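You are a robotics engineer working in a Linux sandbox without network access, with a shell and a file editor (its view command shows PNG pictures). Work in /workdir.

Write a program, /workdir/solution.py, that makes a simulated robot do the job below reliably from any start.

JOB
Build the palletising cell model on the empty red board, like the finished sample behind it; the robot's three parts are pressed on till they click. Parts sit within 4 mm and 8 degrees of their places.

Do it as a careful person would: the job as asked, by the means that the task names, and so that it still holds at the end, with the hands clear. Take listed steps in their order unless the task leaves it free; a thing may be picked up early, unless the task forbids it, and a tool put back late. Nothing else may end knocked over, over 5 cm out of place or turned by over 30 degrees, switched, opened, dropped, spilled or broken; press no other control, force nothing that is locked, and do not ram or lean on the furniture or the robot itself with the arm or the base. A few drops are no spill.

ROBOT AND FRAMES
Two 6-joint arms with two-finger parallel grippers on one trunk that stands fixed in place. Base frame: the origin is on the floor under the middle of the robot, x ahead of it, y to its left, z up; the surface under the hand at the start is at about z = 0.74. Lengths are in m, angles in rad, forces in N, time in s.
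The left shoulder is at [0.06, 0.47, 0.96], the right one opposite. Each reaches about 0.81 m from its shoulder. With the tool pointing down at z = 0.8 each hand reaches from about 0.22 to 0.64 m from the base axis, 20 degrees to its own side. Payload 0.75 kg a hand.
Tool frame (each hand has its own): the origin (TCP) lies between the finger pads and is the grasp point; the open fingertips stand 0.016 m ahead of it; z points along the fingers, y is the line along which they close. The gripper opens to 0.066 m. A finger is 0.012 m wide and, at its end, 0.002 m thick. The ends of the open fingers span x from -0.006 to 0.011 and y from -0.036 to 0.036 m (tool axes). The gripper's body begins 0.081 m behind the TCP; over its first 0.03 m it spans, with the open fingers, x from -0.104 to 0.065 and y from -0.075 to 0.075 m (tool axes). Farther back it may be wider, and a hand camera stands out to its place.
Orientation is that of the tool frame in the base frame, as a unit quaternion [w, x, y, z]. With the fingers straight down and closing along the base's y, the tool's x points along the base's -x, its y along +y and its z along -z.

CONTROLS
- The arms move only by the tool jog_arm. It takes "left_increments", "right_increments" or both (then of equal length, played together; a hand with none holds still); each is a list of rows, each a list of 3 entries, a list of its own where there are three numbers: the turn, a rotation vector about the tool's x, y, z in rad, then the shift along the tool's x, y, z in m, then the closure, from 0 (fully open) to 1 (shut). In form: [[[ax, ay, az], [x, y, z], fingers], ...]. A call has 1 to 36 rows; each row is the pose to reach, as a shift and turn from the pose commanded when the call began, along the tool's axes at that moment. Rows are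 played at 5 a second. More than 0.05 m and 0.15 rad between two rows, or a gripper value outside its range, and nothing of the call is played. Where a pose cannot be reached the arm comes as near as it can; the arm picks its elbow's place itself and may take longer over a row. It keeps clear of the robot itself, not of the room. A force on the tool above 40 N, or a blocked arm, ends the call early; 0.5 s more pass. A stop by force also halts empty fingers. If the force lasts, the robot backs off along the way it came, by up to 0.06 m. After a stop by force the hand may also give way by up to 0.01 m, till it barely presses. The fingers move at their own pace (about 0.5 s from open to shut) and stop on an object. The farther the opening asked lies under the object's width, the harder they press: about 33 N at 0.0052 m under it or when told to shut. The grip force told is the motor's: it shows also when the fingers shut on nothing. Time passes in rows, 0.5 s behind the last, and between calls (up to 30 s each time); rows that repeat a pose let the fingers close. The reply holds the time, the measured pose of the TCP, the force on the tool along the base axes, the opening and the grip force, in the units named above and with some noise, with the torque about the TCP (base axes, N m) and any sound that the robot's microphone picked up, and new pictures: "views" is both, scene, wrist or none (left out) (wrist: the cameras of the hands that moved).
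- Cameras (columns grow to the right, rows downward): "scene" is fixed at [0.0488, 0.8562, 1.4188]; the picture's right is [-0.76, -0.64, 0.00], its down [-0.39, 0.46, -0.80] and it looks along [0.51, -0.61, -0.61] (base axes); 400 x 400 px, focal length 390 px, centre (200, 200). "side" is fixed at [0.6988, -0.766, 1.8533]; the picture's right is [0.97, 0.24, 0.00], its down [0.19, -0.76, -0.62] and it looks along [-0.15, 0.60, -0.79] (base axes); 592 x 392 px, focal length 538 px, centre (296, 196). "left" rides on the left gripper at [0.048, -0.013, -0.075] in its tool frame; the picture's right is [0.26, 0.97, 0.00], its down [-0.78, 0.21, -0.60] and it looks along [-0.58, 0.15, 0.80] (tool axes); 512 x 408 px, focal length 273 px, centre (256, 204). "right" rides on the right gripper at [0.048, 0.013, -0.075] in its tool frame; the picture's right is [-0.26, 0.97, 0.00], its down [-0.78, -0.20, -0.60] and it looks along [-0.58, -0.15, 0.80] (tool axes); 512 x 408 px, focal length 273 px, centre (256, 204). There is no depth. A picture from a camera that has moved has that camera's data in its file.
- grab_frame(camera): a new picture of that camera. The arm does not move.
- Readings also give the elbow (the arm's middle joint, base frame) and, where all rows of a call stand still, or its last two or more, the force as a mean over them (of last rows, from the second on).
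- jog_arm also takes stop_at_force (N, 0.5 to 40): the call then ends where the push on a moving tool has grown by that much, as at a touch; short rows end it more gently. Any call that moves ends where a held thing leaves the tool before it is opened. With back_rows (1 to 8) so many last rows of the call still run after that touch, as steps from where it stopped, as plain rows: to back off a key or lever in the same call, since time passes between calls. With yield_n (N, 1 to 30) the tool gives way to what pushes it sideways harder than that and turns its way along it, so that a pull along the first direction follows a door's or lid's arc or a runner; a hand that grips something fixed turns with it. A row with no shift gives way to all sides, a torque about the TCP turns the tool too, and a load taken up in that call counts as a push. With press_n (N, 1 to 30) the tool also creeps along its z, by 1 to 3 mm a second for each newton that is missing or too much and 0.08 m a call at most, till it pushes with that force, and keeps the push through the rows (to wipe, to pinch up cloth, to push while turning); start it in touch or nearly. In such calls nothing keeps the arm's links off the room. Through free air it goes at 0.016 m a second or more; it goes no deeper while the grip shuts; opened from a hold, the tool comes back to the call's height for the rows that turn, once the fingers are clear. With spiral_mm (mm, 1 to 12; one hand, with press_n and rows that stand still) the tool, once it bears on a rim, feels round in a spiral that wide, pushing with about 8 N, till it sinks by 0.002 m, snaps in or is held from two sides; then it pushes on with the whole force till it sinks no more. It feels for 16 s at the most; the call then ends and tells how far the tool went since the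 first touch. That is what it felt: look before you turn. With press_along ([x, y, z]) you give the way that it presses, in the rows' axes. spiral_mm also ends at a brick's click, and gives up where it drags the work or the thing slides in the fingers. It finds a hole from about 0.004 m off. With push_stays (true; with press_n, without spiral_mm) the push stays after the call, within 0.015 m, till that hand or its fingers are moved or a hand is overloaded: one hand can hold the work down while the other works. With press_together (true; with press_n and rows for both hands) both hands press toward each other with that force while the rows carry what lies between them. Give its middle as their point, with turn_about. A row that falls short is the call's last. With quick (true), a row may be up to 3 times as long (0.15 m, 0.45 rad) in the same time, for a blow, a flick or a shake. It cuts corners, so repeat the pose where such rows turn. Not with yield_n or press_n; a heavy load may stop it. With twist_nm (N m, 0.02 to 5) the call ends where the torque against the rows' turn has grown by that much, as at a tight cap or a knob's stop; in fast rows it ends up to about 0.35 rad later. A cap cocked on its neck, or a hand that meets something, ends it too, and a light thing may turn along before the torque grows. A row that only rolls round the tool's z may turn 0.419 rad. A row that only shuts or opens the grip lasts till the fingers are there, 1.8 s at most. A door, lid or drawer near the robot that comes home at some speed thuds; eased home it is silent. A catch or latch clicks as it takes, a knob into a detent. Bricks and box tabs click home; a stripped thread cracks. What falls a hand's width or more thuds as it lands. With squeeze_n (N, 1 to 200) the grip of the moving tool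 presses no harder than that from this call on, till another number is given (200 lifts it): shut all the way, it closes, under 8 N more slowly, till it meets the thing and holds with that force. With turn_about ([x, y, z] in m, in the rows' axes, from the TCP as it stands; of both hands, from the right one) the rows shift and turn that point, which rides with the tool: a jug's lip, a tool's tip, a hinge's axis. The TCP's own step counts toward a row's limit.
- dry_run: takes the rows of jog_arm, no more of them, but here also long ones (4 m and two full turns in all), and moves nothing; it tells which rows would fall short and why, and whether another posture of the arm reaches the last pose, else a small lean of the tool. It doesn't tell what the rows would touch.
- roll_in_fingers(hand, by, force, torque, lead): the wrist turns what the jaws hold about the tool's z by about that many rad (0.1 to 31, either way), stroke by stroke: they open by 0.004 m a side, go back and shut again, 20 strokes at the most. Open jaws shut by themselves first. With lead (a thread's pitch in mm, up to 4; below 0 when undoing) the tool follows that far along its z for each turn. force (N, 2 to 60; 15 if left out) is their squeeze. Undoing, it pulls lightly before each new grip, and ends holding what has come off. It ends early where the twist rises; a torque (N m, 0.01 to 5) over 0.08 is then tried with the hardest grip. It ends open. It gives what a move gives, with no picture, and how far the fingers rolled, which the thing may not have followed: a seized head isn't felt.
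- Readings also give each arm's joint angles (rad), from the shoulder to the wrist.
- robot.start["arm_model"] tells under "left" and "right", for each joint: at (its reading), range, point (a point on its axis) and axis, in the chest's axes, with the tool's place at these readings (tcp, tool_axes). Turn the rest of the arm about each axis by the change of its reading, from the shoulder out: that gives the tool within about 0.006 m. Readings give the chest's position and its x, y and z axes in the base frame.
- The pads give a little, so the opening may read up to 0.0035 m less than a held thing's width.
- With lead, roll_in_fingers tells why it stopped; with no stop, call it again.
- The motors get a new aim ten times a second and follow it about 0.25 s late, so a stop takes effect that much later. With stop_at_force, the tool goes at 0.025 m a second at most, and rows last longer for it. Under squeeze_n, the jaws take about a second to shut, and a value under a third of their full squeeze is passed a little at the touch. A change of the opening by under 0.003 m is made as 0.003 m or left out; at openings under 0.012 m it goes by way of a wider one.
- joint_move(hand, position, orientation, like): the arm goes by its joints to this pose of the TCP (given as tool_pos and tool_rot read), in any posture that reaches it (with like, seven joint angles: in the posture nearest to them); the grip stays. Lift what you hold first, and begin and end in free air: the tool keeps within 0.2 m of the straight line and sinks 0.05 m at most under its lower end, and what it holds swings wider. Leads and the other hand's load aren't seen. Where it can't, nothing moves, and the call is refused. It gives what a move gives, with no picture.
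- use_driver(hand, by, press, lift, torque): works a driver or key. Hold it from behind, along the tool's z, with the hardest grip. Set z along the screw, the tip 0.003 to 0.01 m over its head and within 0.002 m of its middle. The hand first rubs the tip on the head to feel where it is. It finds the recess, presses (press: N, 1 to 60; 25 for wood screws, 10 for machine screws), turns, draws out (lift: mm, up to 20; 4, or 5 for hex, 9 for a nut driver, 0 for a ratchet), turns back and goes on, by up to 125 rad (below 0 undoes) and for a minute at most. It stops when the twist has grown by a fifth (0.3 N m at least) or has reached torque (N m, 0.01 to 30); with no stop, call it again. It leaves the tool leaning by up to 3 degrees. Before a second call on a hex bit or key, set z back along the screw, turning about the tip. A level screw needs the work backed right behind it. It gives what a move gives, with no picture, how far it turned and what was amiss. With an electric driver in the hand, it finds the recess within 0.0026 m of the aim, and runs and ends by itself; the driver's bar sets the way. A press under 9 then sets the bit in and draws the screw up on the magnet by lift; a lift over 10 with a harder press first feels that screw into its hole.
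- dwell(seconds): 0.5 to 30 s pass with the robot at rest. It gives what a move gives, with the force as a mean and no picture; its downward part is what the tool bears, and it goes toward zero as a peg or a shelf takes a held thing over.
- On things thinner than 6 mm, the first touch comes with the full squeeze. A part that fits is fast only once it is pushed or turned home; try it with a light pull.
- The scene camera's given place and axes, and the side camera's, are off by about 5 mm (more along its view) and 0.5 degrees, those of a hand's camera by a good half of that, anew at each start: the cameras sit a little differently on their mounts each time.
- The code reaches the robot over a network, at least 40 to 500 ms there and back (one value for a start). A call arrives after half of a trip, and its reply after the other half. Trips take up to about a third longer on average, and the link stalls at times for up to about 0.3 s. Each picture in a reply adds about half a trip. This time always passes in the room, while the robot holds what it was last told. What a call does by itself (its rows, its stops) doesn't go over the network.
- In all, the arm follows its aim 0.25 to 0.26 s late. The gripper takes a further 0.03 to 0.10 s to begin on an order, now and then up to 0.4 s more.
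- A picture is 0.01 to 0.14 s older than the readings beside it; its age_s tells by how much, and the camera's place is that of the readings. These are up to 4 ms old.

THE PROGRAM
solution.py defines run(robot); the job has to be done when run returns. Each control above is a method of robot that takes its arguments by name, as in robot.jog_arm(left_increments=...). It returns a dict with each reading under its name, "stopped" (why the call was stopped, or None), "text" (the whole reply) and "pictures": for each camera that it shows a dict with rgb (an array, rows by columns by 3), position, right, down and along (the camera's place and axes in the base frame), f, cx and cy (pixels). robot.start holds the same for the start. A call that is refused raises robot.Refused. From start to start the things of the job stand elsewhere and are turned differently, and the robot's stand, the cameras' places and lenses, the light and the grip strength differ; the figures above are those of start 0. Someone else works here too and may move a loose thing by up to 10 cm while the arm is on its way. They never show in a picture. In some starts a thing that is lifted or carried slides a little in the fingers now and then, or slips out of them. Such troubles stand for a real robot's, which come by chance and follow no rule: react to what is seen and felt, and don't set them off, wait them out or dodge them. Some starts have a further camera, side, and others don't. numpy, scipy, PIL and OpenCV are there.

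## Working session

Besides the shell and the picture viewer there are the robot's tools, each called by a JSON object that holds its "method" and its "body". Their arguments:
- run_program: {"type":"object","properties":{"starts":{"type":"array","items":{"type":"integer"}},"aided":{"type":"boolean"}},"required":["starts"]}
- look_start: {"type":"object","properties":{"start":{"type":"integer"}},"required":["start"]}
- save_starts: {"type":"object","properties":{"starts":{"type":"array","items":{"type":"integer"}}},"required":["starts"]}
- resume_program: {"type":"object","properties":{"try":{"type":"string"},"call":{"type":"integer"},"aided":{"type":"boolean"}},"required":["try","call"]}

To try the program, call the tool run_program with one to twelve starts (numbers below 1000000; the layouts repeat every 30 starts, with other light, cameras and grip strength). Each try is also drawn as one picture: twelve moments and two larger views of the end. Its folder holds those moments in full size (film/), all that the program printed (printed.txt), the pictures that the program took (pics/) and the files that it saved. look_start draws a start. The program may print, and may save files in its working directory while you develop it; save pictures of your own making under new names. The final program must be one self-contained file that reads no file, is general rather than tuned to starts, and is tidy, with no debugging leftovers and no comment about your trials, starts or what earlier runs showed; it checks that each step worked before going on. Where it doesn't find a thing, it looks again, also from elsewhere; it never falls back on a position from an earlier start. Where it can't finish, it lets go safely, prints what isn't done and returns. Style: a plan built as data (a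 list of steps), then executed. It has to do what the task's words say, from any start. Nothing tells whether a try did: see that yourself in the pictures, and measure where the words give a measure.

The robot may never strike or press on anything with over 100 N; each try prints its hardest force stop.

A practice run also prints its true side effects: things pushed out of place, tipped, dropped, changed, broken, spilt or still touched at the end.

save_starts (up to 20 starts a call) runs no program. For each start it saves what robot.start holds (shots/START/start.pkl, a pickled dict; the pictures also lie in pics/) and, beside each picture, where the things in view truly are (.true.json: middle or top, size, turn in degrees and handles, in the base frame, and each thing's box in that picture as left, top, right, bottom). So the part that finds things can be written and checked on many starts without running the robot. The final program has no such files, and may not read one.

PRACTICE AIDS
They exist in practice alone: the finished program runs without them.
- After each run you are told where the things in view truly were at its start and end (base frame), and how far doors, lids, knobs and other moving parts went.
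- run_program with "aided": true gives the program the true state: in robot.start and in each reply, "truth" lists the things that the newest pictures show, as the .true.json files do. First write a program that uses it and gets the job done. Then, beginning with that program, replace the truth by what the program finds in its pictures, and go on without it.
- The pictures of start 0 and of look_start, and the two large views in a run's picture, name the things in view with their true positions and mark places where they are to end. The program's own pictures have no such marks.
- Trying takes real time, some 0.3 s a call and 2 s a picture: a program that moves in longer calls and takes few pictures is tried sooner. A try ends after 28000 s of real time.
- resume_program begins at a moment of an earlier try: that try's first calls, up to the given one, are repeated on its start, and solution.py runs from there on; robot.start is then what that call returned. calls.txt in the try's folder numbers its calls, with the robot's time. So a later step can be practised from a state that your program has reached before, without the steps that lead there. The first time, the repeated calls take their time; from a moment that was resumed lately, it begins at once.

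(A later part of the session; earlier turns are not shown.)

```bash
cd /workdir; ls -la . src dev; wc -l src/* dev/*
```

```text
.:
total 88
drwxr-xr-x 10 agent agent  4096 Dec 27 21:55 .
drwxr-xr-x 22 root  root   4096 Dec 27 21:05 ..
drwxr-xr-x  2 agent agent  4096 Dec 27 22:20 __pycache__
drwxr-xr-x  2 agent agent  4096 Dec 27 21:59 dev
drwxr-xr-x  2 agent agent  4096 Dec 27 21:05 pics
drwxr-xr-x 21 agent agent  4096 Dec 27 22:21 runs
drwxr-xr-x 32 agent agent  4096 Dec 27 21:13 shots
-rw-r--r--  1 agent agent 43473 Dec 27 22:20 solution.py
drwxr-xr-x  2 agent agent  4096 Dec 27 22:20 src
drwxr-xr-x  3 agent agent  4096 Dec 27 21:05 start0
drwxr-xr-x  2 agent agent  4096 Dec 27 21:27 view

dev:
total 340
drwxr-xr-x  2 agent agent   4096 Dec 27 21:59 .
drwxr-xr-x 10 agent agent   4096 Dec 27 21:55 ..
-rw-r--r--  1 agent agent   1461 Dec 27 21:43 ana_band.py
-rw-r--r--  1 agent agent   2027 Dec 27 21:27 ba.py
-rw-r--r--  1 agent agent   5537 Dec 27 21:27 board.pkl
-rw-r--r--  1 agent agent   5537 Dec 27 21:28 board2.pkl
-rw-r--r--  1 agent agent   5537 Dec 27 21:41 board3.pkl
-rw-r--r--  1 agent agent 146747 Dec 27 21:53 cal1.pkl
-rw-r--r--  1 agent agent   1407 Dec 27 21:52 cal1.py
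-rw-r--r--  1 agent agent   1777 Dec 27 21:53 cal2.py
-rw-r--r--  1 agent agent   2447 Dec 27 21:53 cal3.py
-rw-r--r--  1 agent agent   5176 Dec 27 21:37 cams.pkl
-rw-r--r--  1 agent agent   1367 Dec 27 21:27 core.py
-rw-r--r--  1 agent agent    848 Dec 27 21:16 exp1.py
-rw-r--r--  1 agent agent   1134 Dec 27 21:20 exp2.py
-rw-r--r--  1 agent agent   1332 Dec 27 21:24 exp3.py
-rw-r--r--  1 agent agent   1254 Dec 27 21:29 exp4.py
-rw-r--r--  1 agent agent    645 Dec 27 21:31 exp5.py
-rw-r--r--  1 agent agent   1639 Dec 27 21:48 exp6.py
-rw-r--r--  1 agent agent   3246 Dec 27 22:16 exp7.py
-rw-r--r--  1 agent agent   1060 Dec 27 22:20 exp8.py
-rw-r--r--  1 agent agent   2327 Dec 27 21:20 explib.py
-rw-r--r--  1 agent agent    287 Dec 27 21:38 fit_base.py
-rw-r--r--  1 agent agent   2307 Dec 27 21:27 fit_board.py
-rw-r--r--  1 agent agent    875 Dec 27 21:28 fit_board2.py
-rw-r--r--  1 agent agent    675 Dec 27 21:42 fit_board4.py
-rw-r--r--  1 agent agent   3485 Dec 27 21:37 fit_finger.py
-rw-r--r--  1 agent agent    946 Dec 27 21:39 fit_fore.py
-rw-r--r--  1 agent agent    767 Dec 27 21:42 fit_fore2.py
-rw-r--r--  1 agent agent   1111 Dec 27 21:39 fit_rest.py
-rw-r--r--  1 agent agent   2649 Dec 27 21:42 fit_sample.py
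-rw-r--r--  1 agent agent    502 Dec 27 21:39 fit_upper.py
-rw-r--r--  1 agent agent   2412 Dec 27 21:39 fore.pkl
-rw-r--r--  1 agent agent   1054 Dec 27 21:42 fore2.pkl
-rw-r--r--  1 agent agent   2220 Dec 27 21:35 kin.py
-rw-r--r--  1 agent agent   3287 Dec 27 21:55 lab.py
-rw-r--r--  1 agent agent    436 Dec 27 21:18 logs.py
-rw-r--r--  1 agent agent    419 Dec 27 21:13 ls_true.py
-rwxr-xr-x  1 agent agent    111 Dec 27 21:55 mk.sh
-rw-r--r--  1 agent agent    789 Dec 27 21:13 mont.py
-rw-r--r--  1 agent agent    954 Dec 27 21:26 ortho.py
-rw-r--r--  1 agent agent   4705 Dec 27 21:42 parts0.py
-rw-r--r--  1 agent agent    789 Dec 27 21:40 t_gamma.py
-rw-r--r--  1 agent agent    245 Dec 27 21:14 truth.py
-rw-r--r--  1 agent agent   1750 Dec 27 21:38 upper.pkl

src:
total 60
drwxr-xr-x  2 agent agent 4096 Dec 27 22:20 .
drwxr-xr-x 10 agent agent 4096 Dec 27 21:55 ..
-rw-r--r--  1 agent agent 7604 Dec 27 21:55 a_geom.py
-rw-r--r--  1 agent agent 8383 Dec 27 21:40 b_vision.py
-rw-r--r--  1 agent agent 3374 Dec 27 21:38 c_search.py
-rw-r--r--  1 agent agent 5202 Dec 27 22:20 d_models.py
-rw-r--r--  1 agent agent 5717 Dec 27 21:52 e_kinematics.py
-rw-r--r--  1 agent agent 8846 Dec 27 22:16 f_arm.py
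   218 src/a_geom.py
   157 src/b_vision.py
    67 src/c_search.py
    86 src/d_models.py
   119 src/e_kinematics.py
   185 src/f_arm.py
    24 dev/ana_band.py
    29 dev/ba.py
     9 dev/board.pkl
     6 dev/board2.pkl
     7 dev/board3.pkl
   285 dev/cal1.pkl
    20 dev/cal1.py
    25 dev/cal2.py
    30 dev/cal3.py
     7 dev/cams.pkl
    24 dev/core.py
    18 dev/exp1.py
    18 dev/exp2.py
    26 dev/exp3.py
    22 dev/exp4.py
    14 dev/exp5.py
    26 dev/exp6.py
    33 dev/exp7.py
    13 dev/exp8.py
    38 dev/explib.py
     6 dev/fit_base.py
    29 dev/fit_board.py
    16 dev/fit_board2.py
    10 dev/fit_board4.py
    49 dev/fit_finger.py
    15 dev/fit_fore.py
    13 dev/fit_fore2.py
    12 dev/fit_rest.py
    36 dev/fit_sample.py
     8 dev/fit_upper.py
    50 dev/fore.pkl
    39 dev/fore2.pkl
    40 dev/kin.py
    60 dev/lab.py
    10 dev/logs.py
     9 dev/ls_true.py
     2 dev/mk.sh
    13 dev/mont.py
    13 dev/ortho.py
    68 dev/parts0.py
    12 dev/t_gamma.py
     7 dev/truth.py
    33 dev/upper.pkl
  2056 total
```

```bash
cd /workdir; cat src/a_geom.py src/b_vision.py src/c_search.py
```

```text
import copy
import functools
import itertools
import math
from collections import namedtuple

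import cv2
import numpy as np
from scipy.spatial import ConvexHull, cKDTree
from scipy.spatial.transform import Rotation

MM = 0.001
DEG = math.pi / 180
X, Y, Z = np.eye(3)


class Trouble(Exception):
    """A move or a check did not work out; the step is taken up again from a new look."""


# ---------------------------------------------------------------- poses

def rot(vector):
    return cv2.Rodrigues(np.asarray(vector, float))[0]


def rot_y(a):
    c, s = math.cos(a), math.sin(a)
    return np.array([[c, 0, s], [0, 1, 0], [-s, 0, c]])


def rot_z(a):
    c, s = math.cos(a), math.sin(a)
    return np.array([[c, -s, 0], [s, c, 0], [0, 0, 1]])


def rotvec(R):
    return Rotation.from_matrix(R).as_rotvec()


def pose(R=np.eye(3), p=(0, 0, 0)):
    T = np.eye(4)
    T[:3, :3], T[:3, 3] = R, p
    return T


def inv(T):
    return pose(T[:3, :3].T, -T[:3, :3].T @ T[:3, 3])


def apply(T, points):
    return points @ T[:3, :3].T + T[:3, 3]


def shifted(T, offset):
    return pose(T[:3, :3], T[:3, 3] + offset)


def nudged(T, twist):
    """T turned about its own origin by twist[:3] and shifted by twist[3:], in base axes."""
    return pose(rot(twist[:3]) @ T[:3, :3], T[:3, 3] + twist[3:])


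def twist_between(A, B):
    return np.r_[rotvec(B[:3, :3] @ A[:3, :3].T), B[:3, 3] - A[:3, 3]]


def blend(A, B, t):
    return nudged(A, t * twist_between(A, B))


def unit(v):
    return v / (np.linalg.norm(v, axis=-1, keepdims=True) + 1e-12)


def norm(v):
    return float(np.linalg.norm(v))


def skew(v):
    return np.array([[0, -v[2], v[1]], [v[2], 0, -v[0]], [-v[1], v[0], 0]])


def turn_onto(a, b):
    """The smallest rotation that takes the direction a to b."""
    axis = np.cross(a, b)
    if norm(axis) < 1e-9:
        return np.eye(3) if a @ b > 0 else rot(math.pi * unit(np.cross(a, [0.6, 0.48, 0.64])))
    return rot(unit(axis) * math.atan2(norm(axis), a @ b))


def wrap(a):
    return (a + math.pi) % (2 * math.pi) - math.pi


# ---------------------------------------------------------------- shapes

PAINTS = {
    "unknown": (0, 0, 0), "table": (150, 122, 84), "red": (160, 60, 68), "slate": (72, 76, 86),
    "black": (32, 32, 35), "cream": (180, 180, 158), "grey": (150, 150, 142),
    "cheese": (190, 145, 70), "yellow": (180, 145, 30), "white": (175, 175, 180),
    "green": (35, 125, 60), "amber": (190, 130, 25), "steel": (115, 118, 128), "finger": (0, 0, 0),
}
PAINT = {name: i for i, name in enumerate(PAINTS)}
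PAINT_RGB = np.array(list(PAINTS.values()), float)


def ring(r, n=24):
    a = np.arange(n) * 2 * math.pi / n
    return r * np.c_[np.cos(a), np.sin(a)]


def oblong(x, y, key=0.0):
    """A rectangle's corners, anticlockwise; key cuts the corner at +x, -y."""
    x, y = x / 2, y / 2
    cut = [(x - key, -y), (x, key - y)] if key else [(x, -y)]
    return np.array([(x, y), (-x, y), (-x, -y)] + cut)


def grown(outline, by):
    along = unit(np.roll(outline, -1, 0) - outline)
    out = np.c_[along[:, 1], -along[:, 0]]
    before = np.roll(out, 1, 0)
    return outline + by * (out + before) / (1 + (out * before).sum(1, keepdims=True))


def loft(*levels):
    return np.vstack([np.c_[outline, np.full(len(outline), z)] for outline, z in levels])


def prism(outline, z0, z1):
    return loft((outline, z0), (outline, z1))


def across(outline, half):
    """A prism along y whose outline is given in x and z."""
    return prism(np.asarray(outline, float), -half, half)[:, [0, 2, 1]]


def box(x0, x1, y0, y1, z0, z1):
    return np.array(list(itertools.product((x0, x1), (y0, y1), (z0, z1))), float)


def walls(inner, thick, z0, z1, lead, drop):
    """The wall round a hole, as convex pieces; its mouth at z1 has a lead-in."""
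    outer = grown(inner, thick)
    levels = [(inner, z0), (outer, z0), (outer, z1), (grown(inner, lead), z1),
              (inner, z1 - math.copysign(drop, z1 - z0))]
    return [loft(*[(o[[i - 1, i]], z) for o, z in levels]) for i in range(len(inner))]


def painted(paint, pieces, at=(0, 0)):
    return [(paint, p + [at[0], at[1], 0]) for p in pieces]


class Shape:
    """A union of convex pieces, each given as a paint and corners in mm."""

    def __init__(self, pieces):
        self.paint = np.array([PAINT[paint] for paint, _ in pieces])
        self.pieces = [corners * MM for _, corners in pieces]
        self.corners = np.vstack(self.pieces)
        stops = np.cumsum([len(corners) for corners in self.pieces])
        self.slices = [slice(stop - len(corners), stop) for stop, corners in zip(stops, self.pieces)]
        planes, edges, first = [], [], 0
        for k, corners in enumerate(self.pieces):
            hull = ConvexHull(corners)
            faces = hull.equations
            alike = np.abs(faces[:, None] - faces[None]).max(2) < 1e-6
            planes.append(faces[np.unique(alike.argmax(1))])
            for f, others in enumerate(hull.neighbors):
                for corner, g in enumerate(others):
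                    if g > f and not alike[f, g]:
                        ends = np.delete(hull.simplices[f], corner) + first
                        edges.append([*ends, k, *faces[f, :3], *faces[g, :3]])
            first += len(corners)
        self.planes = planes
        edges = np.array(edges)
        self.ends, self.edge_piece = edges[:, :2].astype(int), edges[:, 2].astype(int)
        self.sides = edges[:, 3:].reshape(-1, 2, 3)
        self.sharp = (self.sides[:, 0] * self.sides[:, 1]).sum(1) < math.cos(35 * DEG)
        self.low = np.array([c.min(0) for c in self.pieces])
        self.high = np.array([c.max(0) for c in self.pieces])
        self.middle = (self.corners.min(0) + self.corners.max(0)) / 2
        self.radius = np.linalg.norm(self.corners - self.middle, axis=1).max()
        self._skin = None

    def cast(self, origin, rays):
        """Where rays from origin first meet the shape: depth, paint and surface normal."""
        depth, paint, normal = np.full(len(rays), np.inf), np.zeros(len(rays), int), np.zeros_like(rays)
        to = (self.low + self.high) / 2 - origin
        reach = (to ** 2).sum(1) - ((self.high - self.low) ** 2).sum(1) / 4
        towards = unit(rays) @ to.T
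        near = (reach < 0) | (towards > np.sqrt(np.maximum(reach, 0)))
        for k in np.flatnonzero(near.any(0)):
            i, planes = np.flatnonzero(near[:, k]), self.planes[k]
            rate = rays[i] @ planes[:, :3].T + 1e-15
            t = -(planes[:, :3] @ origin + planes[:, 3]) / rate
            entering = np.where(rate < 0, t, -np.inf)
            enter = entering.max(1)
            hit = (enter > 0) & (enter < np.where(rate > 0, t, np.inf).min(1)) & (enter < depth[i])
            i = i[hit]
            depth[i], paint[i], normal[i] = enter[hit], self.paint[k], planes[entering[hit].argmax(1), :3]
        return depth, paint, normal

    def distance(self, points, limit):
        """A lower bound of each point's distance from the shape (negative inside), up to limit."""
        out = np.full(len(points), limit)
        close = np.flatnonzero(((points - self.middle) ** 2).sum(1) < (self.radius + limit) ** 2)
        points = points[close]
        for planes, low, high in zip(self.planes, self.low, self.high):
            apart = np.maximum(low - points, points - high).max(1)
            near = apart < limit
            if near.any():
                i = close[near]
                d = (points[near] @ planes[:, :3].T + planes[:, 3]).max(1)
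                out[i] = np.minimum(out[i], np.maximum(d, apart[near]))
        return out


# ---------------------------------------------------------------- seeing edges

TABLE_Z = 0.74
Outline = namedtuple("Outline", "points normals contrast weight where")
Match = namedtuple("Match", "pose share count info")


class Picture:
    """One picture, with the camera's pose as it is believed to be."""

    def __init__(self, data):
        self.rgb = np.asarray(data["rgb"], np.float32)
        self.light = self.rgb ** 2
        axes = np.array([data["right"], data["down"], data["along"]], float).T
        self.camera = pose(Rotation.from_matrix(axes).as_matrix(), data["position"])
        self.f = data["f"]
        self.centre = np.array([data["cx"], data["cy"]]) - 0.5
        self.size = np.array(self.rgb.shape[1::-1])

    def project(self, points):
        p = apply(inv(self.camera), points)
        return p[..., :2] / np.maximum(p[..., 2:], 1e-3) * self.f + self.centre, p[..., 2]

    def rays(self, pixels):
        return np.c_[(pixels - self.centre) / self.f, np.ones(len(pixels))] @ self.camera[:3, :3].T

    def on_level(self, pixels, z):
        rays = self.rays(pixels)
        return self.camera[:3, 3] + rays * ((z - self.camera[2, 3]) / np.minimum(rays[:, 2:], -1e-3))

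    def inside(self, pixels, margin=3):
        return ((pixels >= margin) & (pixels <= self.size - 1 - margin)).all(-1)

    def sample(self, pixels, image):
        pixels = pixels.astype(np.float32)
        return cv2.remap(image, pixels[..., 0], pixels[..., 1], cv2.INTER_LINEAR, borderMode=cv2.BORDER_REPLICATE)

    def cast(self, pixels, scene):
        """What a scene of (shape, pose) shows at these pixels: depth, paint, normal, index."""
        rays, eye = self.rays(pixels), self.camera[:3, 3]
        paint = np.where(-rays[:, 2] * 0.7 > eye[2] - TABLE_Z, PAINT["table"], PAINT["unknown"])
        depth, normal, index = np.full(len(rays), 9.0), np.tile(Z, (len(rays), 1)), np.full(len(rays), -1)
        for k, (shape, T) in enumerate(scene):
            d, p, n = shape.cast(apply(inv(T), eye), rays @ T[:3, :3])
            hit = d < depth
            depth[hit], paint[hit], normal[hit], index[hit] = d[hit], p[hit], n[hit] @ T[:3, :3].T, k
        return depth, paint, normal, index


def outline(picture, shape, T, others, step=3.0):
    """Points on the shape's edges that show in the picture, and the change of colour due there."""
    eye = apply(inv(T), picture.camera[:3, 3])
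    a, b = shape.corners[shape.ends[:, 0]], shape.corners[shape.ends[:, 1]]
    facing = (shape.sides * (eye - a)[:, None]).sum(2) > 0
    (pa, za), (pb, zb) = picture.project(apply(T, a)), picture.project(apply(T, b))
    length = np.minimum(np.linalg.norm(pb - pa, axis=1), 900)
    used = ((facing[:, 0] != facing[:, 1]) | (shape.sharp & facing[:, 0])) & (np.maximum(za, zb) > 0.02)
    counts = np.where(used & (length > 0.7), np.maximum(1, np.round(length / step)), 0).astype(int)
    edge = np.repeat(np.arange(len(a)), counts)
    t = (np.arange(len(edge)) - np.repeat(np.cumsum(counts) - counts, counts) + 0.5) / counts[edge]
    points = a[edge] + t[:, None] * (b - a)[edge]
    pixels, depth = picture.project(apply(T, points))
    along = unit(picture.project(apply(T, points + 1e-3 * (b - a)[edge]))[0] - pixels)
    keep = np.flatnonzero(picture.inside(pixels) & (depth > 0.02))
    normals = np.c_[along[:, 1], -along[:, 0]]
    scene = [(shape, T)] + list(others)

    def both_sides(offset):
        sides = pixels[keep] + offset * np.array([-1, 1])[:, None, None] * normals[keep]
        return [v.reshape(2, len(keep), *v.shape[1:]) for v in picture.cast(sides.reshape(-1, 2), scene)]

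    d, paint, n, index = both_sides(0.03)
    gap = np.abs(d - depth[keep])
    apart = (paint[0] != paint[1]) | ((n[0] * n[1]).sum(1) < math.cos(35 * DEG)) | (gap.max(0) > 6 * MM)
    real = apart & (gap.min(0) < 1.5 * MM) & (d.min(0) > depth[keep] - 1.5 * MM) & (index == 0).any(0)
    keep, paint = keep[real], paint[:, real]
    _, wide, _, index = both_sides(1.5)
    known = (wide != PAINT["unknown"]).all(0) & (wide != PAINT["finger"]).all(0)
    contrast = (PAINT_RGB[wide[1]] - PAINT_RGB[wide[0]]) * known[:, None]
    weight = np.where(paint[0] == paint[1], 0.35, 1.0) * np.where((wide == paint).all(0), 1.0, 0.3)
    weight *= np.minimum(1, length[edge[keep]] / counts[edge[keep]] / step)
    if PAINT["finger"] not in shape.paint:
        weight[(wide == PAINT["finger"]).any(0)] = 0
    ok = weight > 0
    keep = keep[ok]
    return Outline(points[keep], normals[keep], contrast[ok], weight[ok], (edge[keep], t[keep]))


HUE_FIRST = np.eye(3) - 0.55 / 3


def edge_peaks(picture, pixels, normals, contrast, reach, most=4):
    """The best steps of colour across each outline point: their offsets and merits (0 to 1)."""
    t = np.arange(-reach - 1.5, reach + 1.51, 0.5)
    line = pixels[:, None] + t[None, :, None] * normals[:, None]
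    side = np.c_[-normals[:, 1], normals[:, 0]][:, None]
    profile = sum(picture.sample(line + s * side, picture.light) for s in (-1, 0, 1)) / 3
    step = (profile[:, 4:] + profile[:, 3:-1] - profile[:, 1:-3] - profile[:, :-4]) / 2
    level = np.sqrt(profile[:, 2:-2])
    light, step = np.linalg.norm(step @ HUE_FIRST, axis=2), step / (2 * level + 1) @ HUE_FIRST
    size = np.linalg.norm(step, axis=2)
    agree = (step * unit(contrast @ HUE_FIRST)[:, None]).sum(2) / (size + 1e-6)
    gate = np.where(np.abs(contrast).sum(1, keepdims=True) > 60, np.clip(1.6 * agree, 0.03, 1), 0.7)
    merit = gate * size ** 2 / (size ** 2 + (3 + 0.06 * level.mean(2)) ** 2)
    left, mid, right = light[:, :-2], light[:, 1:-1], light[:, 2:]
    size = size[:, 1:-1] * ((mid > left) & (mid >= right))
    merit = merit[:, 1:-1] * (size > 2.5) * np.sqrt(size / (size.max(1, keepdims=True) + 1e-6))
    offset = t[3:-3] + 0.25 * np.clip((right - left) / np.maximum(2 * mid - left - right, 1e-6), -1, 1)
    best = np.argsort(-merit, axis=1)[:, :most]
    return np.take_along_axis(offset, best, 1), np.take_along_axis(merit, best, 1)


def edge_slopes(picture, T, points, normals):
    """How far each point moves along its normal (pixels) for a twist of T."""
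    world = apply(T, points)
    p = apply(inv(picture.camera), world)
    pull = np.c_[normals, -(normals * p[:, :2]).sum(1) / p[:, 2]] * (picture.f / p[:, 2:]) @ picture.camera[:3, :3].T
    return np.c_[np.cross(world - T[:3, 3], pull), pull]


def soft_choice(offsets, merits, at, sigma):
    """The offset each point is drawn to and how surely, with steps farther than sigma fading."""
    miss = offsets - at[:, None]
    w = merits * np.exp(-0.5 * (miss / sigma) ** 2)
    total = w.sum(1)
    return (w * miss).sum(1) / (total + 1e-9), total / (total + 0.15)


def fit(picture, shape, T, cov, others, reach=12, start=None):
    """The pose at which the shape's edges lie on the picture's, given a prior pose and covariance."""
    prior, stiffness = T, np.linalg.inv(cov)
    T = T if start is None else start
    stages = [r for r in (24, 12, 6) if r <= reach] + [3, 2]
    for r in stages:
        line = outline(picture, shape, T, others, 3.0 if r <= 3 else 5.0)
        if len(line.points) < 8:
            return Match(T, 0.0, 0, np.zeros((6, 6)))
        origin = picture.project(apply(T, line.points))[0]
        offsets, merits = edge_peaks(picture, origin, line.normals, line.contrast, r + 1)
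        trust = line.weight / max(1.0, math.sqrt(line.weight.sum() / 12))
        for sigma in np.geomspace(r / 2, r / 4, 6):
            at = ((picture.project(apply(T, line.points))[0] - origin) * line.normals).sum(1)
            miss, sure = soft_choice(offsets, merits, at, sigma)
            J = edge_slopes(picture, T, line.points, line.normals)
            w = trust * sure / (0.6 * sigma) ** 2
            info = J.T @ (w[:, None] * J)
            T = nudged(T, np.linalg.solve(info + stiffness, J.T @ (w * miss) - stiffness @ twist_between(prior, T)))
    found = (merits * np.exp(-0.5 * ((offsets - at[:, None]) / 0.8) ** 2)).max(1)
    return Match(T, float(found @ line.weight / line.weight.sum()), float(line.weight.sum()), info)


def spread(turn, shift, axes=np.eye(3), pivot=(0, 0, 0)):
    """The covariance of a twist, from spreads about and along axes at a pivot (seen from the origin)."""
    A = np.block([[axes, np.zeros((3, 3))], [skew(pivot) @ axes, axes]])
    return A @ np.diag(np.r_[np.ones(3) * turn, np.ones(3) * shift] ** 2) @ A.T


# ---------------------------------------------------------------- seeing colours

def tones(rgb):
    """Brightness, redness and yellowness, on scales that shade and colour cast only shift."""
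    r, g, b = np.moveaxis(np.log(np.asarray(rgb, np.float32) + 12), -1, 0)
    return np.stack([(r + g + b) / 3, r - g, g - b], -1)


PAINT_TONE = tones(PAINT_RGB)
TONE_SPREAD = np.array([0.33, 0.06, 0.1], np.float32)


def likeness(picture, tint):
    """For each paint, how well each pixel's colour goes with it (0 to 1)."""
    seen = tones(cv2.GaussianBlur(picture.rgb, (0, 0), 0.7)) - tint
    apart = np.array([(((seen - tone) / TONE_SPREAD) ** 2).sum(2) for tone in PAINT_TONE], np.float32)
    apart[[PAINT["unknown"], PAINT["finger"]]] = 20
    return np.exp(-0.3 * (apart - apart.min(0)))


def sketch(picture, scene, canvas, corner=(0, 0)):
    """Paints a scene of (shape, pose) on the canvas, far pieces first."""
    pieces = []
    for shape, T in scene:
        pixels, depth = picture.project(apply(T, shape.corners))
        pixels = np.clip((pixels - corner) * 8, -40000, 40000).astype(np.int32)
        for paint, part in zip(shape.paint, shape.slices):
            if depth[part].max() > 0.02:
                pieces.append((depth[part].max(), paint, pixels[part]))
    for _, paint, pixels in sorted(pieces, key=lambda piece: -piece[0]):
        cv2.fillConvexPoly(canvas, cv2.convexHull(pixels), int(paint), cv2.LINE_8, 3)
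    return canvas


def coarse_match(picture, like, shape, guesses, reach, others):
    """Each guessed pose, slid across the picture to where its colours match best, with its score."""
    eye = picture.camera[:3, 3]
    far = norm(apply(guesses[0], shape.middle) - eye)
    size = picture.size[::-1]
    behind = sketch(picture, others, np.full(size, PAINT["table"], np.uint8))
    nearer = [(s, T) for s, T in others if norm(apply(T, s.middle) - eye) < far and s.radius < 0.15]
    hidden = (sketch(picture, nearer, np.zeros(size, np.uint8)) > 0) | (behind == PAINT["finger"])
    usual = np.take_along_axis(like, behind[None], 0)[0]
    paints = np.unique(shape.paint)
    margin = reach + 100
    gain = [np.pad((like[k] - usual) * ~hidden, margin) for k in paints]
    stray = np.maximum(np.max(gain, 0), 0)
    found = []
    for T in guesses:
        pixels = picture.project(apply(T, shape.corners))[0]
        low = np.maximum(pixels.min(0) - 5, -99).astype(int)
        high = np.minimum(pixels.max(0) + 6, picture.size + 99).astype(int)
        if (high - low).min() < 4:
            continue
        drawn = sketch(picture, [(shape, T)], np.zeros((high - low)[::-1], np.uint8), low)
        rim = (cv2.dilate(drawn, np.ones((7, 7), np.uint8)) > 0) & (drawn == 0)
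        window = tuple(slice(low[i] + margin - reach, high[i] + margin + reach) for i in (1, 0))
        layers = [(g, drawn == k) for g, k in zip(gain, paints)] + [(stray, -1.0 * rim)]
        score = sum(cv2.matchTemplate(g[window], t.astype(np.float32), cv2.TM_CCORR) for g, t in layers if t.any())
        _, best, _, at = cv2.minMaxLoc(np.float32(score))
        middle = apply(T, shape.middle)
        pixel, depth = picture.project(middle[None])
        moved = eye + picture.rays(pixel + at - reach)[0] * depth
        found.append((best, best / max(1, (drawn > 0).sum()), shifted(T, moved - middle)))
    return sorted(found, key=lambda f: -f[0])
```

```bash
cd /workdir; cat src/d_models.py src/e_kinematics.py
```

```text
# ---------------------------------------------------------------- what the things look like (mm)

def at(x=0.0, y=0.0, z=0.0, yaw=0.0):
    return pose(rot_z(yaw * DEG), np.array([x, y, z]) * MM)


def moved(pieces, T):
    return [(paint, apply(T, corners * MM) / MM) for paint, corners in pieces]


def peg(side, key, z0, z1):
    square = oblong(side, side, key)
    return loft((square, z0), (square, z1 - 0.8), (grown(square, -0.8), z1))


WHEEL = painted("cheese", [loft(*[(ring(r), z) for r, z in (
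    (17.7, 0), (19.2, 3), (20.1, 7), (20.5, 12), (20.1, 17), (19.2, 21), (17.7, 24))])])
POST = painted("black", [prism(ring(5, 16), 0, 100)])
BEACON = painted("white", [prism(ring(6.1, 16), 0, 70)]) + [
    (paint, prism(ring(7.5, 16), z, z + 10)) for paint, z in (("green", 70), ("amber", 80), ("red", 90))]
PALLET = painted("black", [prism(oblong(56, 96), 0, 3), prism(oblong(56, 96), 11, 15.6)] + [
    box(-27.9, 27.9, y0, y1, 3, 11) for y0, y1 in ((-47.9, -32), (-8, 8), (32, 47.9))])
FENCE = painted("yellow", [box(-39, -32.2, -4.5, 4.5, 0, 82), box(32.2, 39, -4.5, 4.5, 0, 82),
                           box(-32.2, 32.2, -4.5, 4.5, 0, 15.7), box(-32.2, 32.2, -4.5, 4.5, 72.5, 82)])
MESH = painted("unknown", [box(-32.2, 32.2, -0.5, 0.5, 15.7, 72.5)])
CABINET = (painted("grey", [prism(oblong(50, 32), 0, 86)])
           + painted("red", [across(ring(5.6, 12) + [11.4, 72], 0.1) - [0, 16.05, 0]])
           + painted("black", [box(-20, -16.5, -16.15, -15.95, 42, 58)]))
BASE = (painted("black", [prism(oblong(46, 46, 9), 0, 12.4), loft((ring(20.6), 12.4), (ring(18.8), 35))])
        + painted("steel", [peg(16, 4.3, 35, 46.8)]))
UPPER_ARM = (
    painted("cream", walls(oblong(17, 17, 4.3), 7, 12.2, 0, 1, 2.9) + [
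        prism(ring(19.1), 12.2, 24.4), loft((oblong(28.5, 26.4), 24.4), (oblong(24, 26.4), 51)),
        loft((oblong(23, 19.6), 51), (oblong(23, 19.6) - [9.7, 0], 100.8))])
    + painted("black", [across(ring(11, 20) + [0, 40.2], 16.6)])
    + painted("steel", [peg(14.4, 4.5, 100.8, 113)], (-9.7, 0)))
FOREARM = (
    painted("cream", walls(oblong(15.3, 15.3, 4.5), 5.3, 12.8, 0, 1.1, 2.9) + [
        across([(-13.8, 12.8), (13.4, 12.8), (29.3, 47.4), (-13.6, 43.5)], 11.1),
        across([(20, 31.4), (120, 36.2), (120, 48.2), (30, 47.6)], 7.2),
        across(ring(8.9, 16) + [120, 41.6], 8.9), prism(ring(5.5, 12) + [120, 0], 34, 41.6)])
    + painted("black", [across(ring(8.9, 20) + [0, 30.3], 14.4), box(-27.6, -10, -9, 9, 20.6, 39.8),
                        box(115.2, 124.8, -17.9, 17.9, 10.8, 14.8)])
    + painted("steel", [prism(ring(4.9, 12), 14.8, 34)], (120, 0))
    + [piece for y in (-12.7, 12.7) for piece in
       painted("red", [loft((ring(5.2, 12), 0), (ring(2, 12), 4.6))], (120, y))
       + painted("amber", [prism(ring(1.8, 8), 4.6, 10.8)], (120, y))])

DECK = 16.0
MAGAZINE, PALLET_SEAT, BASE_SEAT, CABINET_SEAT, BEACON_SEAT = (-115, -45), (98, -35), (-12, -35), (-128, 72), (138, 90)
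POST_SEATS = [np.add(MAGAZINE, 27.2 * rot_z(a * DEG)[:2, 0]) for a in (90, 210, 330)]
FENCE_SEATS = [(-40, 92, 0), (58, 92, 0), (154, 22, 90)]
FENCE_SLOT = painted("slate", walls(oblong(78.9, 9.8), 2.9, 0, 10.1, 1.3, 2.7))
BOARD = (
    painted("black", [prism(oblong(338.8, 218.6), 0, DECK - 0.2)])
    + painted("red", [prism(oblong(338.8, 218.6), DECK - 0.2, DECK)])
    + moved(painted("slate", [prism(ring(18), 0, 14.8)], MAGAZINE)
            + painted("slate", walls(ring(6.5, 12), 3, 0, 14, 0.9, 1.5), BEACON_SEAT)
            + painted("slate", walls(oblong(46.9, 46.9, 9.3), 2.9, 0, 10.1, 1.3, 2.2), BASE_SEAT)
            + painted("slate", walls(oblong(56.8, 96.8), 3, 0, 5, 1.4, 2.1), PALLET_SEAT)
            + painted("slate", walls(oblong(51, 33), 2.85, 0, 10.2, 1.2, 2), CABINET_SEAT)
            + [p for seat in POST_SEATS for p in painted("slate", walls(ring(5.5, 12), 3, 0, 14.1, 0.9, 1.5), seat)]
            + [p for x, y, yaw in FENCE_SEATS for p in moved(FENCE_SLOT, at(x, y, 0, yaw))], at(z=DECK)))

RACK_DECK = 8.0
FENCE_RACK_SLOTS = [at(0, y, RACK_DECK) for y in (-50, 0, 50)]
FENCE_RACK = painted("slate", [prism(oblong(99.5, 149.5), 0, RACK_DECK)]) + [
    p for slot in FENCE_RACK_SLOTS for p in moved(FENCE_SLOT, slot)]
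ROD_RACK_SLOTS = [at(x, 0, RACK_DECK) for x in (-72, -24, 24, 72)]
ROD_RACK = painted("slate", [prism(oblong(189, 43), 0, RACK_DECK)]) + [
    p for slot in ROD_RACK_SLOTS for p in moved(painted("slate", walls(ring(6.9, 12), 2.3, 0, 14, 1, 1.7)), slot)]
PLINTH_HEIGHT = 60.0
PLINTH = painted("white", [prism(oblong(360, 240), -PLINTH_HEIGHT, 0)])


def finger_pieces(opening):
    blade = np.array([(x, y, 15.55) for x in (8.76, -1.18) for y in (-0.1, 1.56)]
                     + [(-27.3, 7, -58.5), (-27.3, 24, -58.5), (20.9, 5.2, -43.5), (20.9, 26.5, -43.5)])
    root = np.vstack([across(ring(11.5, 12) + [17.4, -51.8], 9) + [0, 16, 0], box(-27, 18, 9, 26, -70, -69)])
    return [("finger", (piece + [0, opening / MM / 2, 0]) * [1, side, 1]) for side in (1, -1) for piece in (blade, root)]


HAND_BODY = painted("finger", [box(-28, 28, -76, 76, -122, -69), box(-105, -28, -24, 24, -135, -78),
                               box(28, 66, -30, 30, -125, -82), box(-40, 40, -40, 40, -215, -122)])


# ---------------------------------------------------------------- the arms' geometry

SIDES = {"left": -1.0, "right": 1.0}
UPPER_LINK, FORE_LINK, HAND_LINK, ELBOW_OFFSET = 0.3059, 0.300, 0.200, 0.1965
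JOINT_LOW = np.array([-3.054, -1.815, 0.035, -3.054, -1.832, -3.054])
JOINT_HIGH = np.array([3.054, 1.221, 3.106, 3.054, 2.199, 3.054])
FULL_OPENING = 0.066
Links = namedtuple("Links", "tool origins axes")


def shoulder(side):
    return np.array([0.06, -0.47 * side, 0.96])


def links(side, q):
    """The tool's pose and each joint's place and axis, for the joint angles q."""
    waist = rot_z(side * q[0])
    fore = waist @ rot_y(q[1] + q[2])
    rolled = fore @ rot_z(side * q[3])
    R = rolled @ rot_y(q[4]) @ rot_z(side * q[5])
    top = shoulder(side)
    elbow = top + UPPER_LINK * waist @ rot_y(q[1] + ELBOW_OFFSET)[:, 2]
    wrist = elbow + FORE_LINK * fore[:, 2]
    return Links(pose(R, wrist + HAND_LINK * R[:, 2]), np.array([top, top, elbow, wrist, wrist, wrist]),
                 np.array([side * Z, waist[:, 1], waist[:, 1], side * fore[:, 2], rolled[:, 1], side * R[:, 2]]))


def jacobian(chain):
    return np.vstack([chain.axes.T, np.cross(chain.axes, chain.tool[:3, 3] - chain.origins).T])


def weight_torques(chain):
    """The torque that the arm's own weight puts on each joint."""
    elbow, wrist = chain.origins[2:4]
    hand = wrist + 0.1 * chain.tool[:3, 2]
    torques = np.zeros(6)
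    for place, mass, joints in ((elbow, 0.6, 2), (wrist, 0.6, 3), (hand, 0.8, 6), (hand - 0.05 * chain.tool[:3, 0], 0.25, 6)):
        arm = place - chain.origins[:joints]
        torques[:joints] += 9.8 * mass * (arm[:, 0] * chain.axes[:joints, 1] - arm[:, 1] * chain.axes[:joints, 0])
    return torques


def solve_joints(side, T):
    """Joint angles for tool poses (any leading axes), for both wrist postures; nan where out of reach."""
    R = T[..., :3, :3]
    w = T[..., :3, 3] - HAND_LINK * R[..., 2] - shoulder(side)
    c = ((w ** 2).sum(-1) - UPPER_LINK ** 2 - FORE_LINK ** 2) / (2 * UPPER_LINK * FORE_LINK)
    bend = np.arccos(np.where(np.abs(c) < 1, c, np.nan))
    turn = np.arctan2(w[..., 1], w[..., 0])
    lean = np.arctan2(np.hypot(w[..., 0], w[..., 1]), w[..., 2]) - np.arctan2(FORE_LINK * np.sin(bend), UPPER_LINK + FORE_LINK * c)
    ct, st, cp, sp = (v[..., None] for v in (np.cos(turn), np.sin(turn), np.cos(lean + bend), np.sin(lean + bend)))
    out, sideways = ct * R[..., 0, :] + st * R[..., 1, :], ct * R[..., 1, :] - st * R[..., 0, :]
    first, last = cp * out - sp * R[..., 2, :], sp * out + cp * R[..., 2, :]
    return np.stack([np.stack([
        side * turn, lean - ELBOW_OFFSET, bend + ELBOW_OFFSET,
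        side * np.arctan2(flip * sideways[..., 2], flip * first[..., 2]), flip * np.arccos(np.clip(last[..., 2], -1, 1)),
        side * np.arctan2(flip * last[..., 1], -flip * last[..., 0])], -1) for flip in (1, -1)], -2)


def nearest_joints(side, T, near):
    q = solve_joints(side, T)
    q = near + wrap(q - near)
    return q[np.argmin(np.abs(q - near).sum(1))]


def joint_room(q):
    """How far the joints are from their limits; the elbow has to stay a little bent."""
    return np.nan_to_num(np.minimum(np.minimum(q - JOINT_LOW, JOINT_HIGH - q).min(-1), q[..., 2] - ELBOW_OFFSET - 0.12), nan=-1)


def nominal_mount(side):
    yaw, pitch = 14.85 * DEG, 36.62 * DEG
    right = np.array([-side * math.sin(yaw), math.cos(yaw), 0])
    along = np.array([-math.sin(pitch) * math.cos(yaw), -side * math.sin(pitch) * math.sin(yaw), math.cos(pitch)])
    return pose(np.array([right, np.cross(along, right), along]).T, [0.0482, side * 0.0128, -0.0744])


@functools.lru_cache(maxsize=None)
def fingers(millimetres):
    return Shape(finger_pieces(millimetres * MM))


def find_mount(side, pictures):
    """Where a hand's camera sits, from the outline of the open fingers in its pictures."""
    shape, here, nominal = fingers(66), np.eye(4), nominal_mount(side)
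    picture = copy.copy(pictures[0])
    picture.camera = nominal

    def blades(step):
        line = outline(picture, shape, here, [], step)
        keep = (line.weight > 0.7) & (shape.edge_piece[line.where[0]] % 2 == 0)
        pixels = picture.project(line.points[keep])[0]
        inward = picture.cast(pixels + line.normals[keep], [(shape, here)])[3] == 0
        return line.points[keep], pixels, line.normals[keep] * np.where(inward, -1, 1)[:, None]

    points, _, normals = blades(8.0)
    shifts = np.array(list(itertools.product(np.arange(-8, 8.1, 0.8), repeat=3))) * MM
    pixels = picture.project(points[None] - shifts[:, None])[0]
    score = -0.003 * len(pictures) * ((shifts / (3 * MM)) ** 2).sum(1)
    for shot in pictures:
        grey = cv2.GaussianBlur(np.log(shot.rgb.max(2) + 10), (0, 0), 1.5)
        score += np.tanh(2 * (shot.sample(pixels + 2 * normals, grey) - shot.sample(pixels - 2 * normals, grey))).mean(1)
    offset = np.r_[0, 0, 0, shifts[score.argmax()]]
    stiffness = np.linalg.inv(spread(0.25 * DEG, 3 * MM))
    for r in (5, 4, 3, 2, 2, 1.5, 1.5):
        picture.camera = nudged(nominal, offset)
        points, pixels, normals = blades(4.0)
        pull = edge_slopes(picture, here, points, normals)[:, 3:]
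        J = -np.c_[np.cross(points - picture.camera[:3, 3], pull), pull]
        H, g = stiffness.copy(), -stiffness @ offset
        for shot in pictures:
            steps = edge_peaks(shot, pixels, normals, np.full((len(pixels), 3), 70.0), int(r) + 2)
            miss, sure = soft_choice(*steps, np.zeros(len(pixels)), r / 2)
            w = 1.2 * sure / r ** 2 / len(pictures)
            H, g = H + J.T @ (w[:, None] * J), g + J.T @ (w * miss)
        offset = offset + np.linalg.solve(H, g)
    return nudged(nominal, offset)
```

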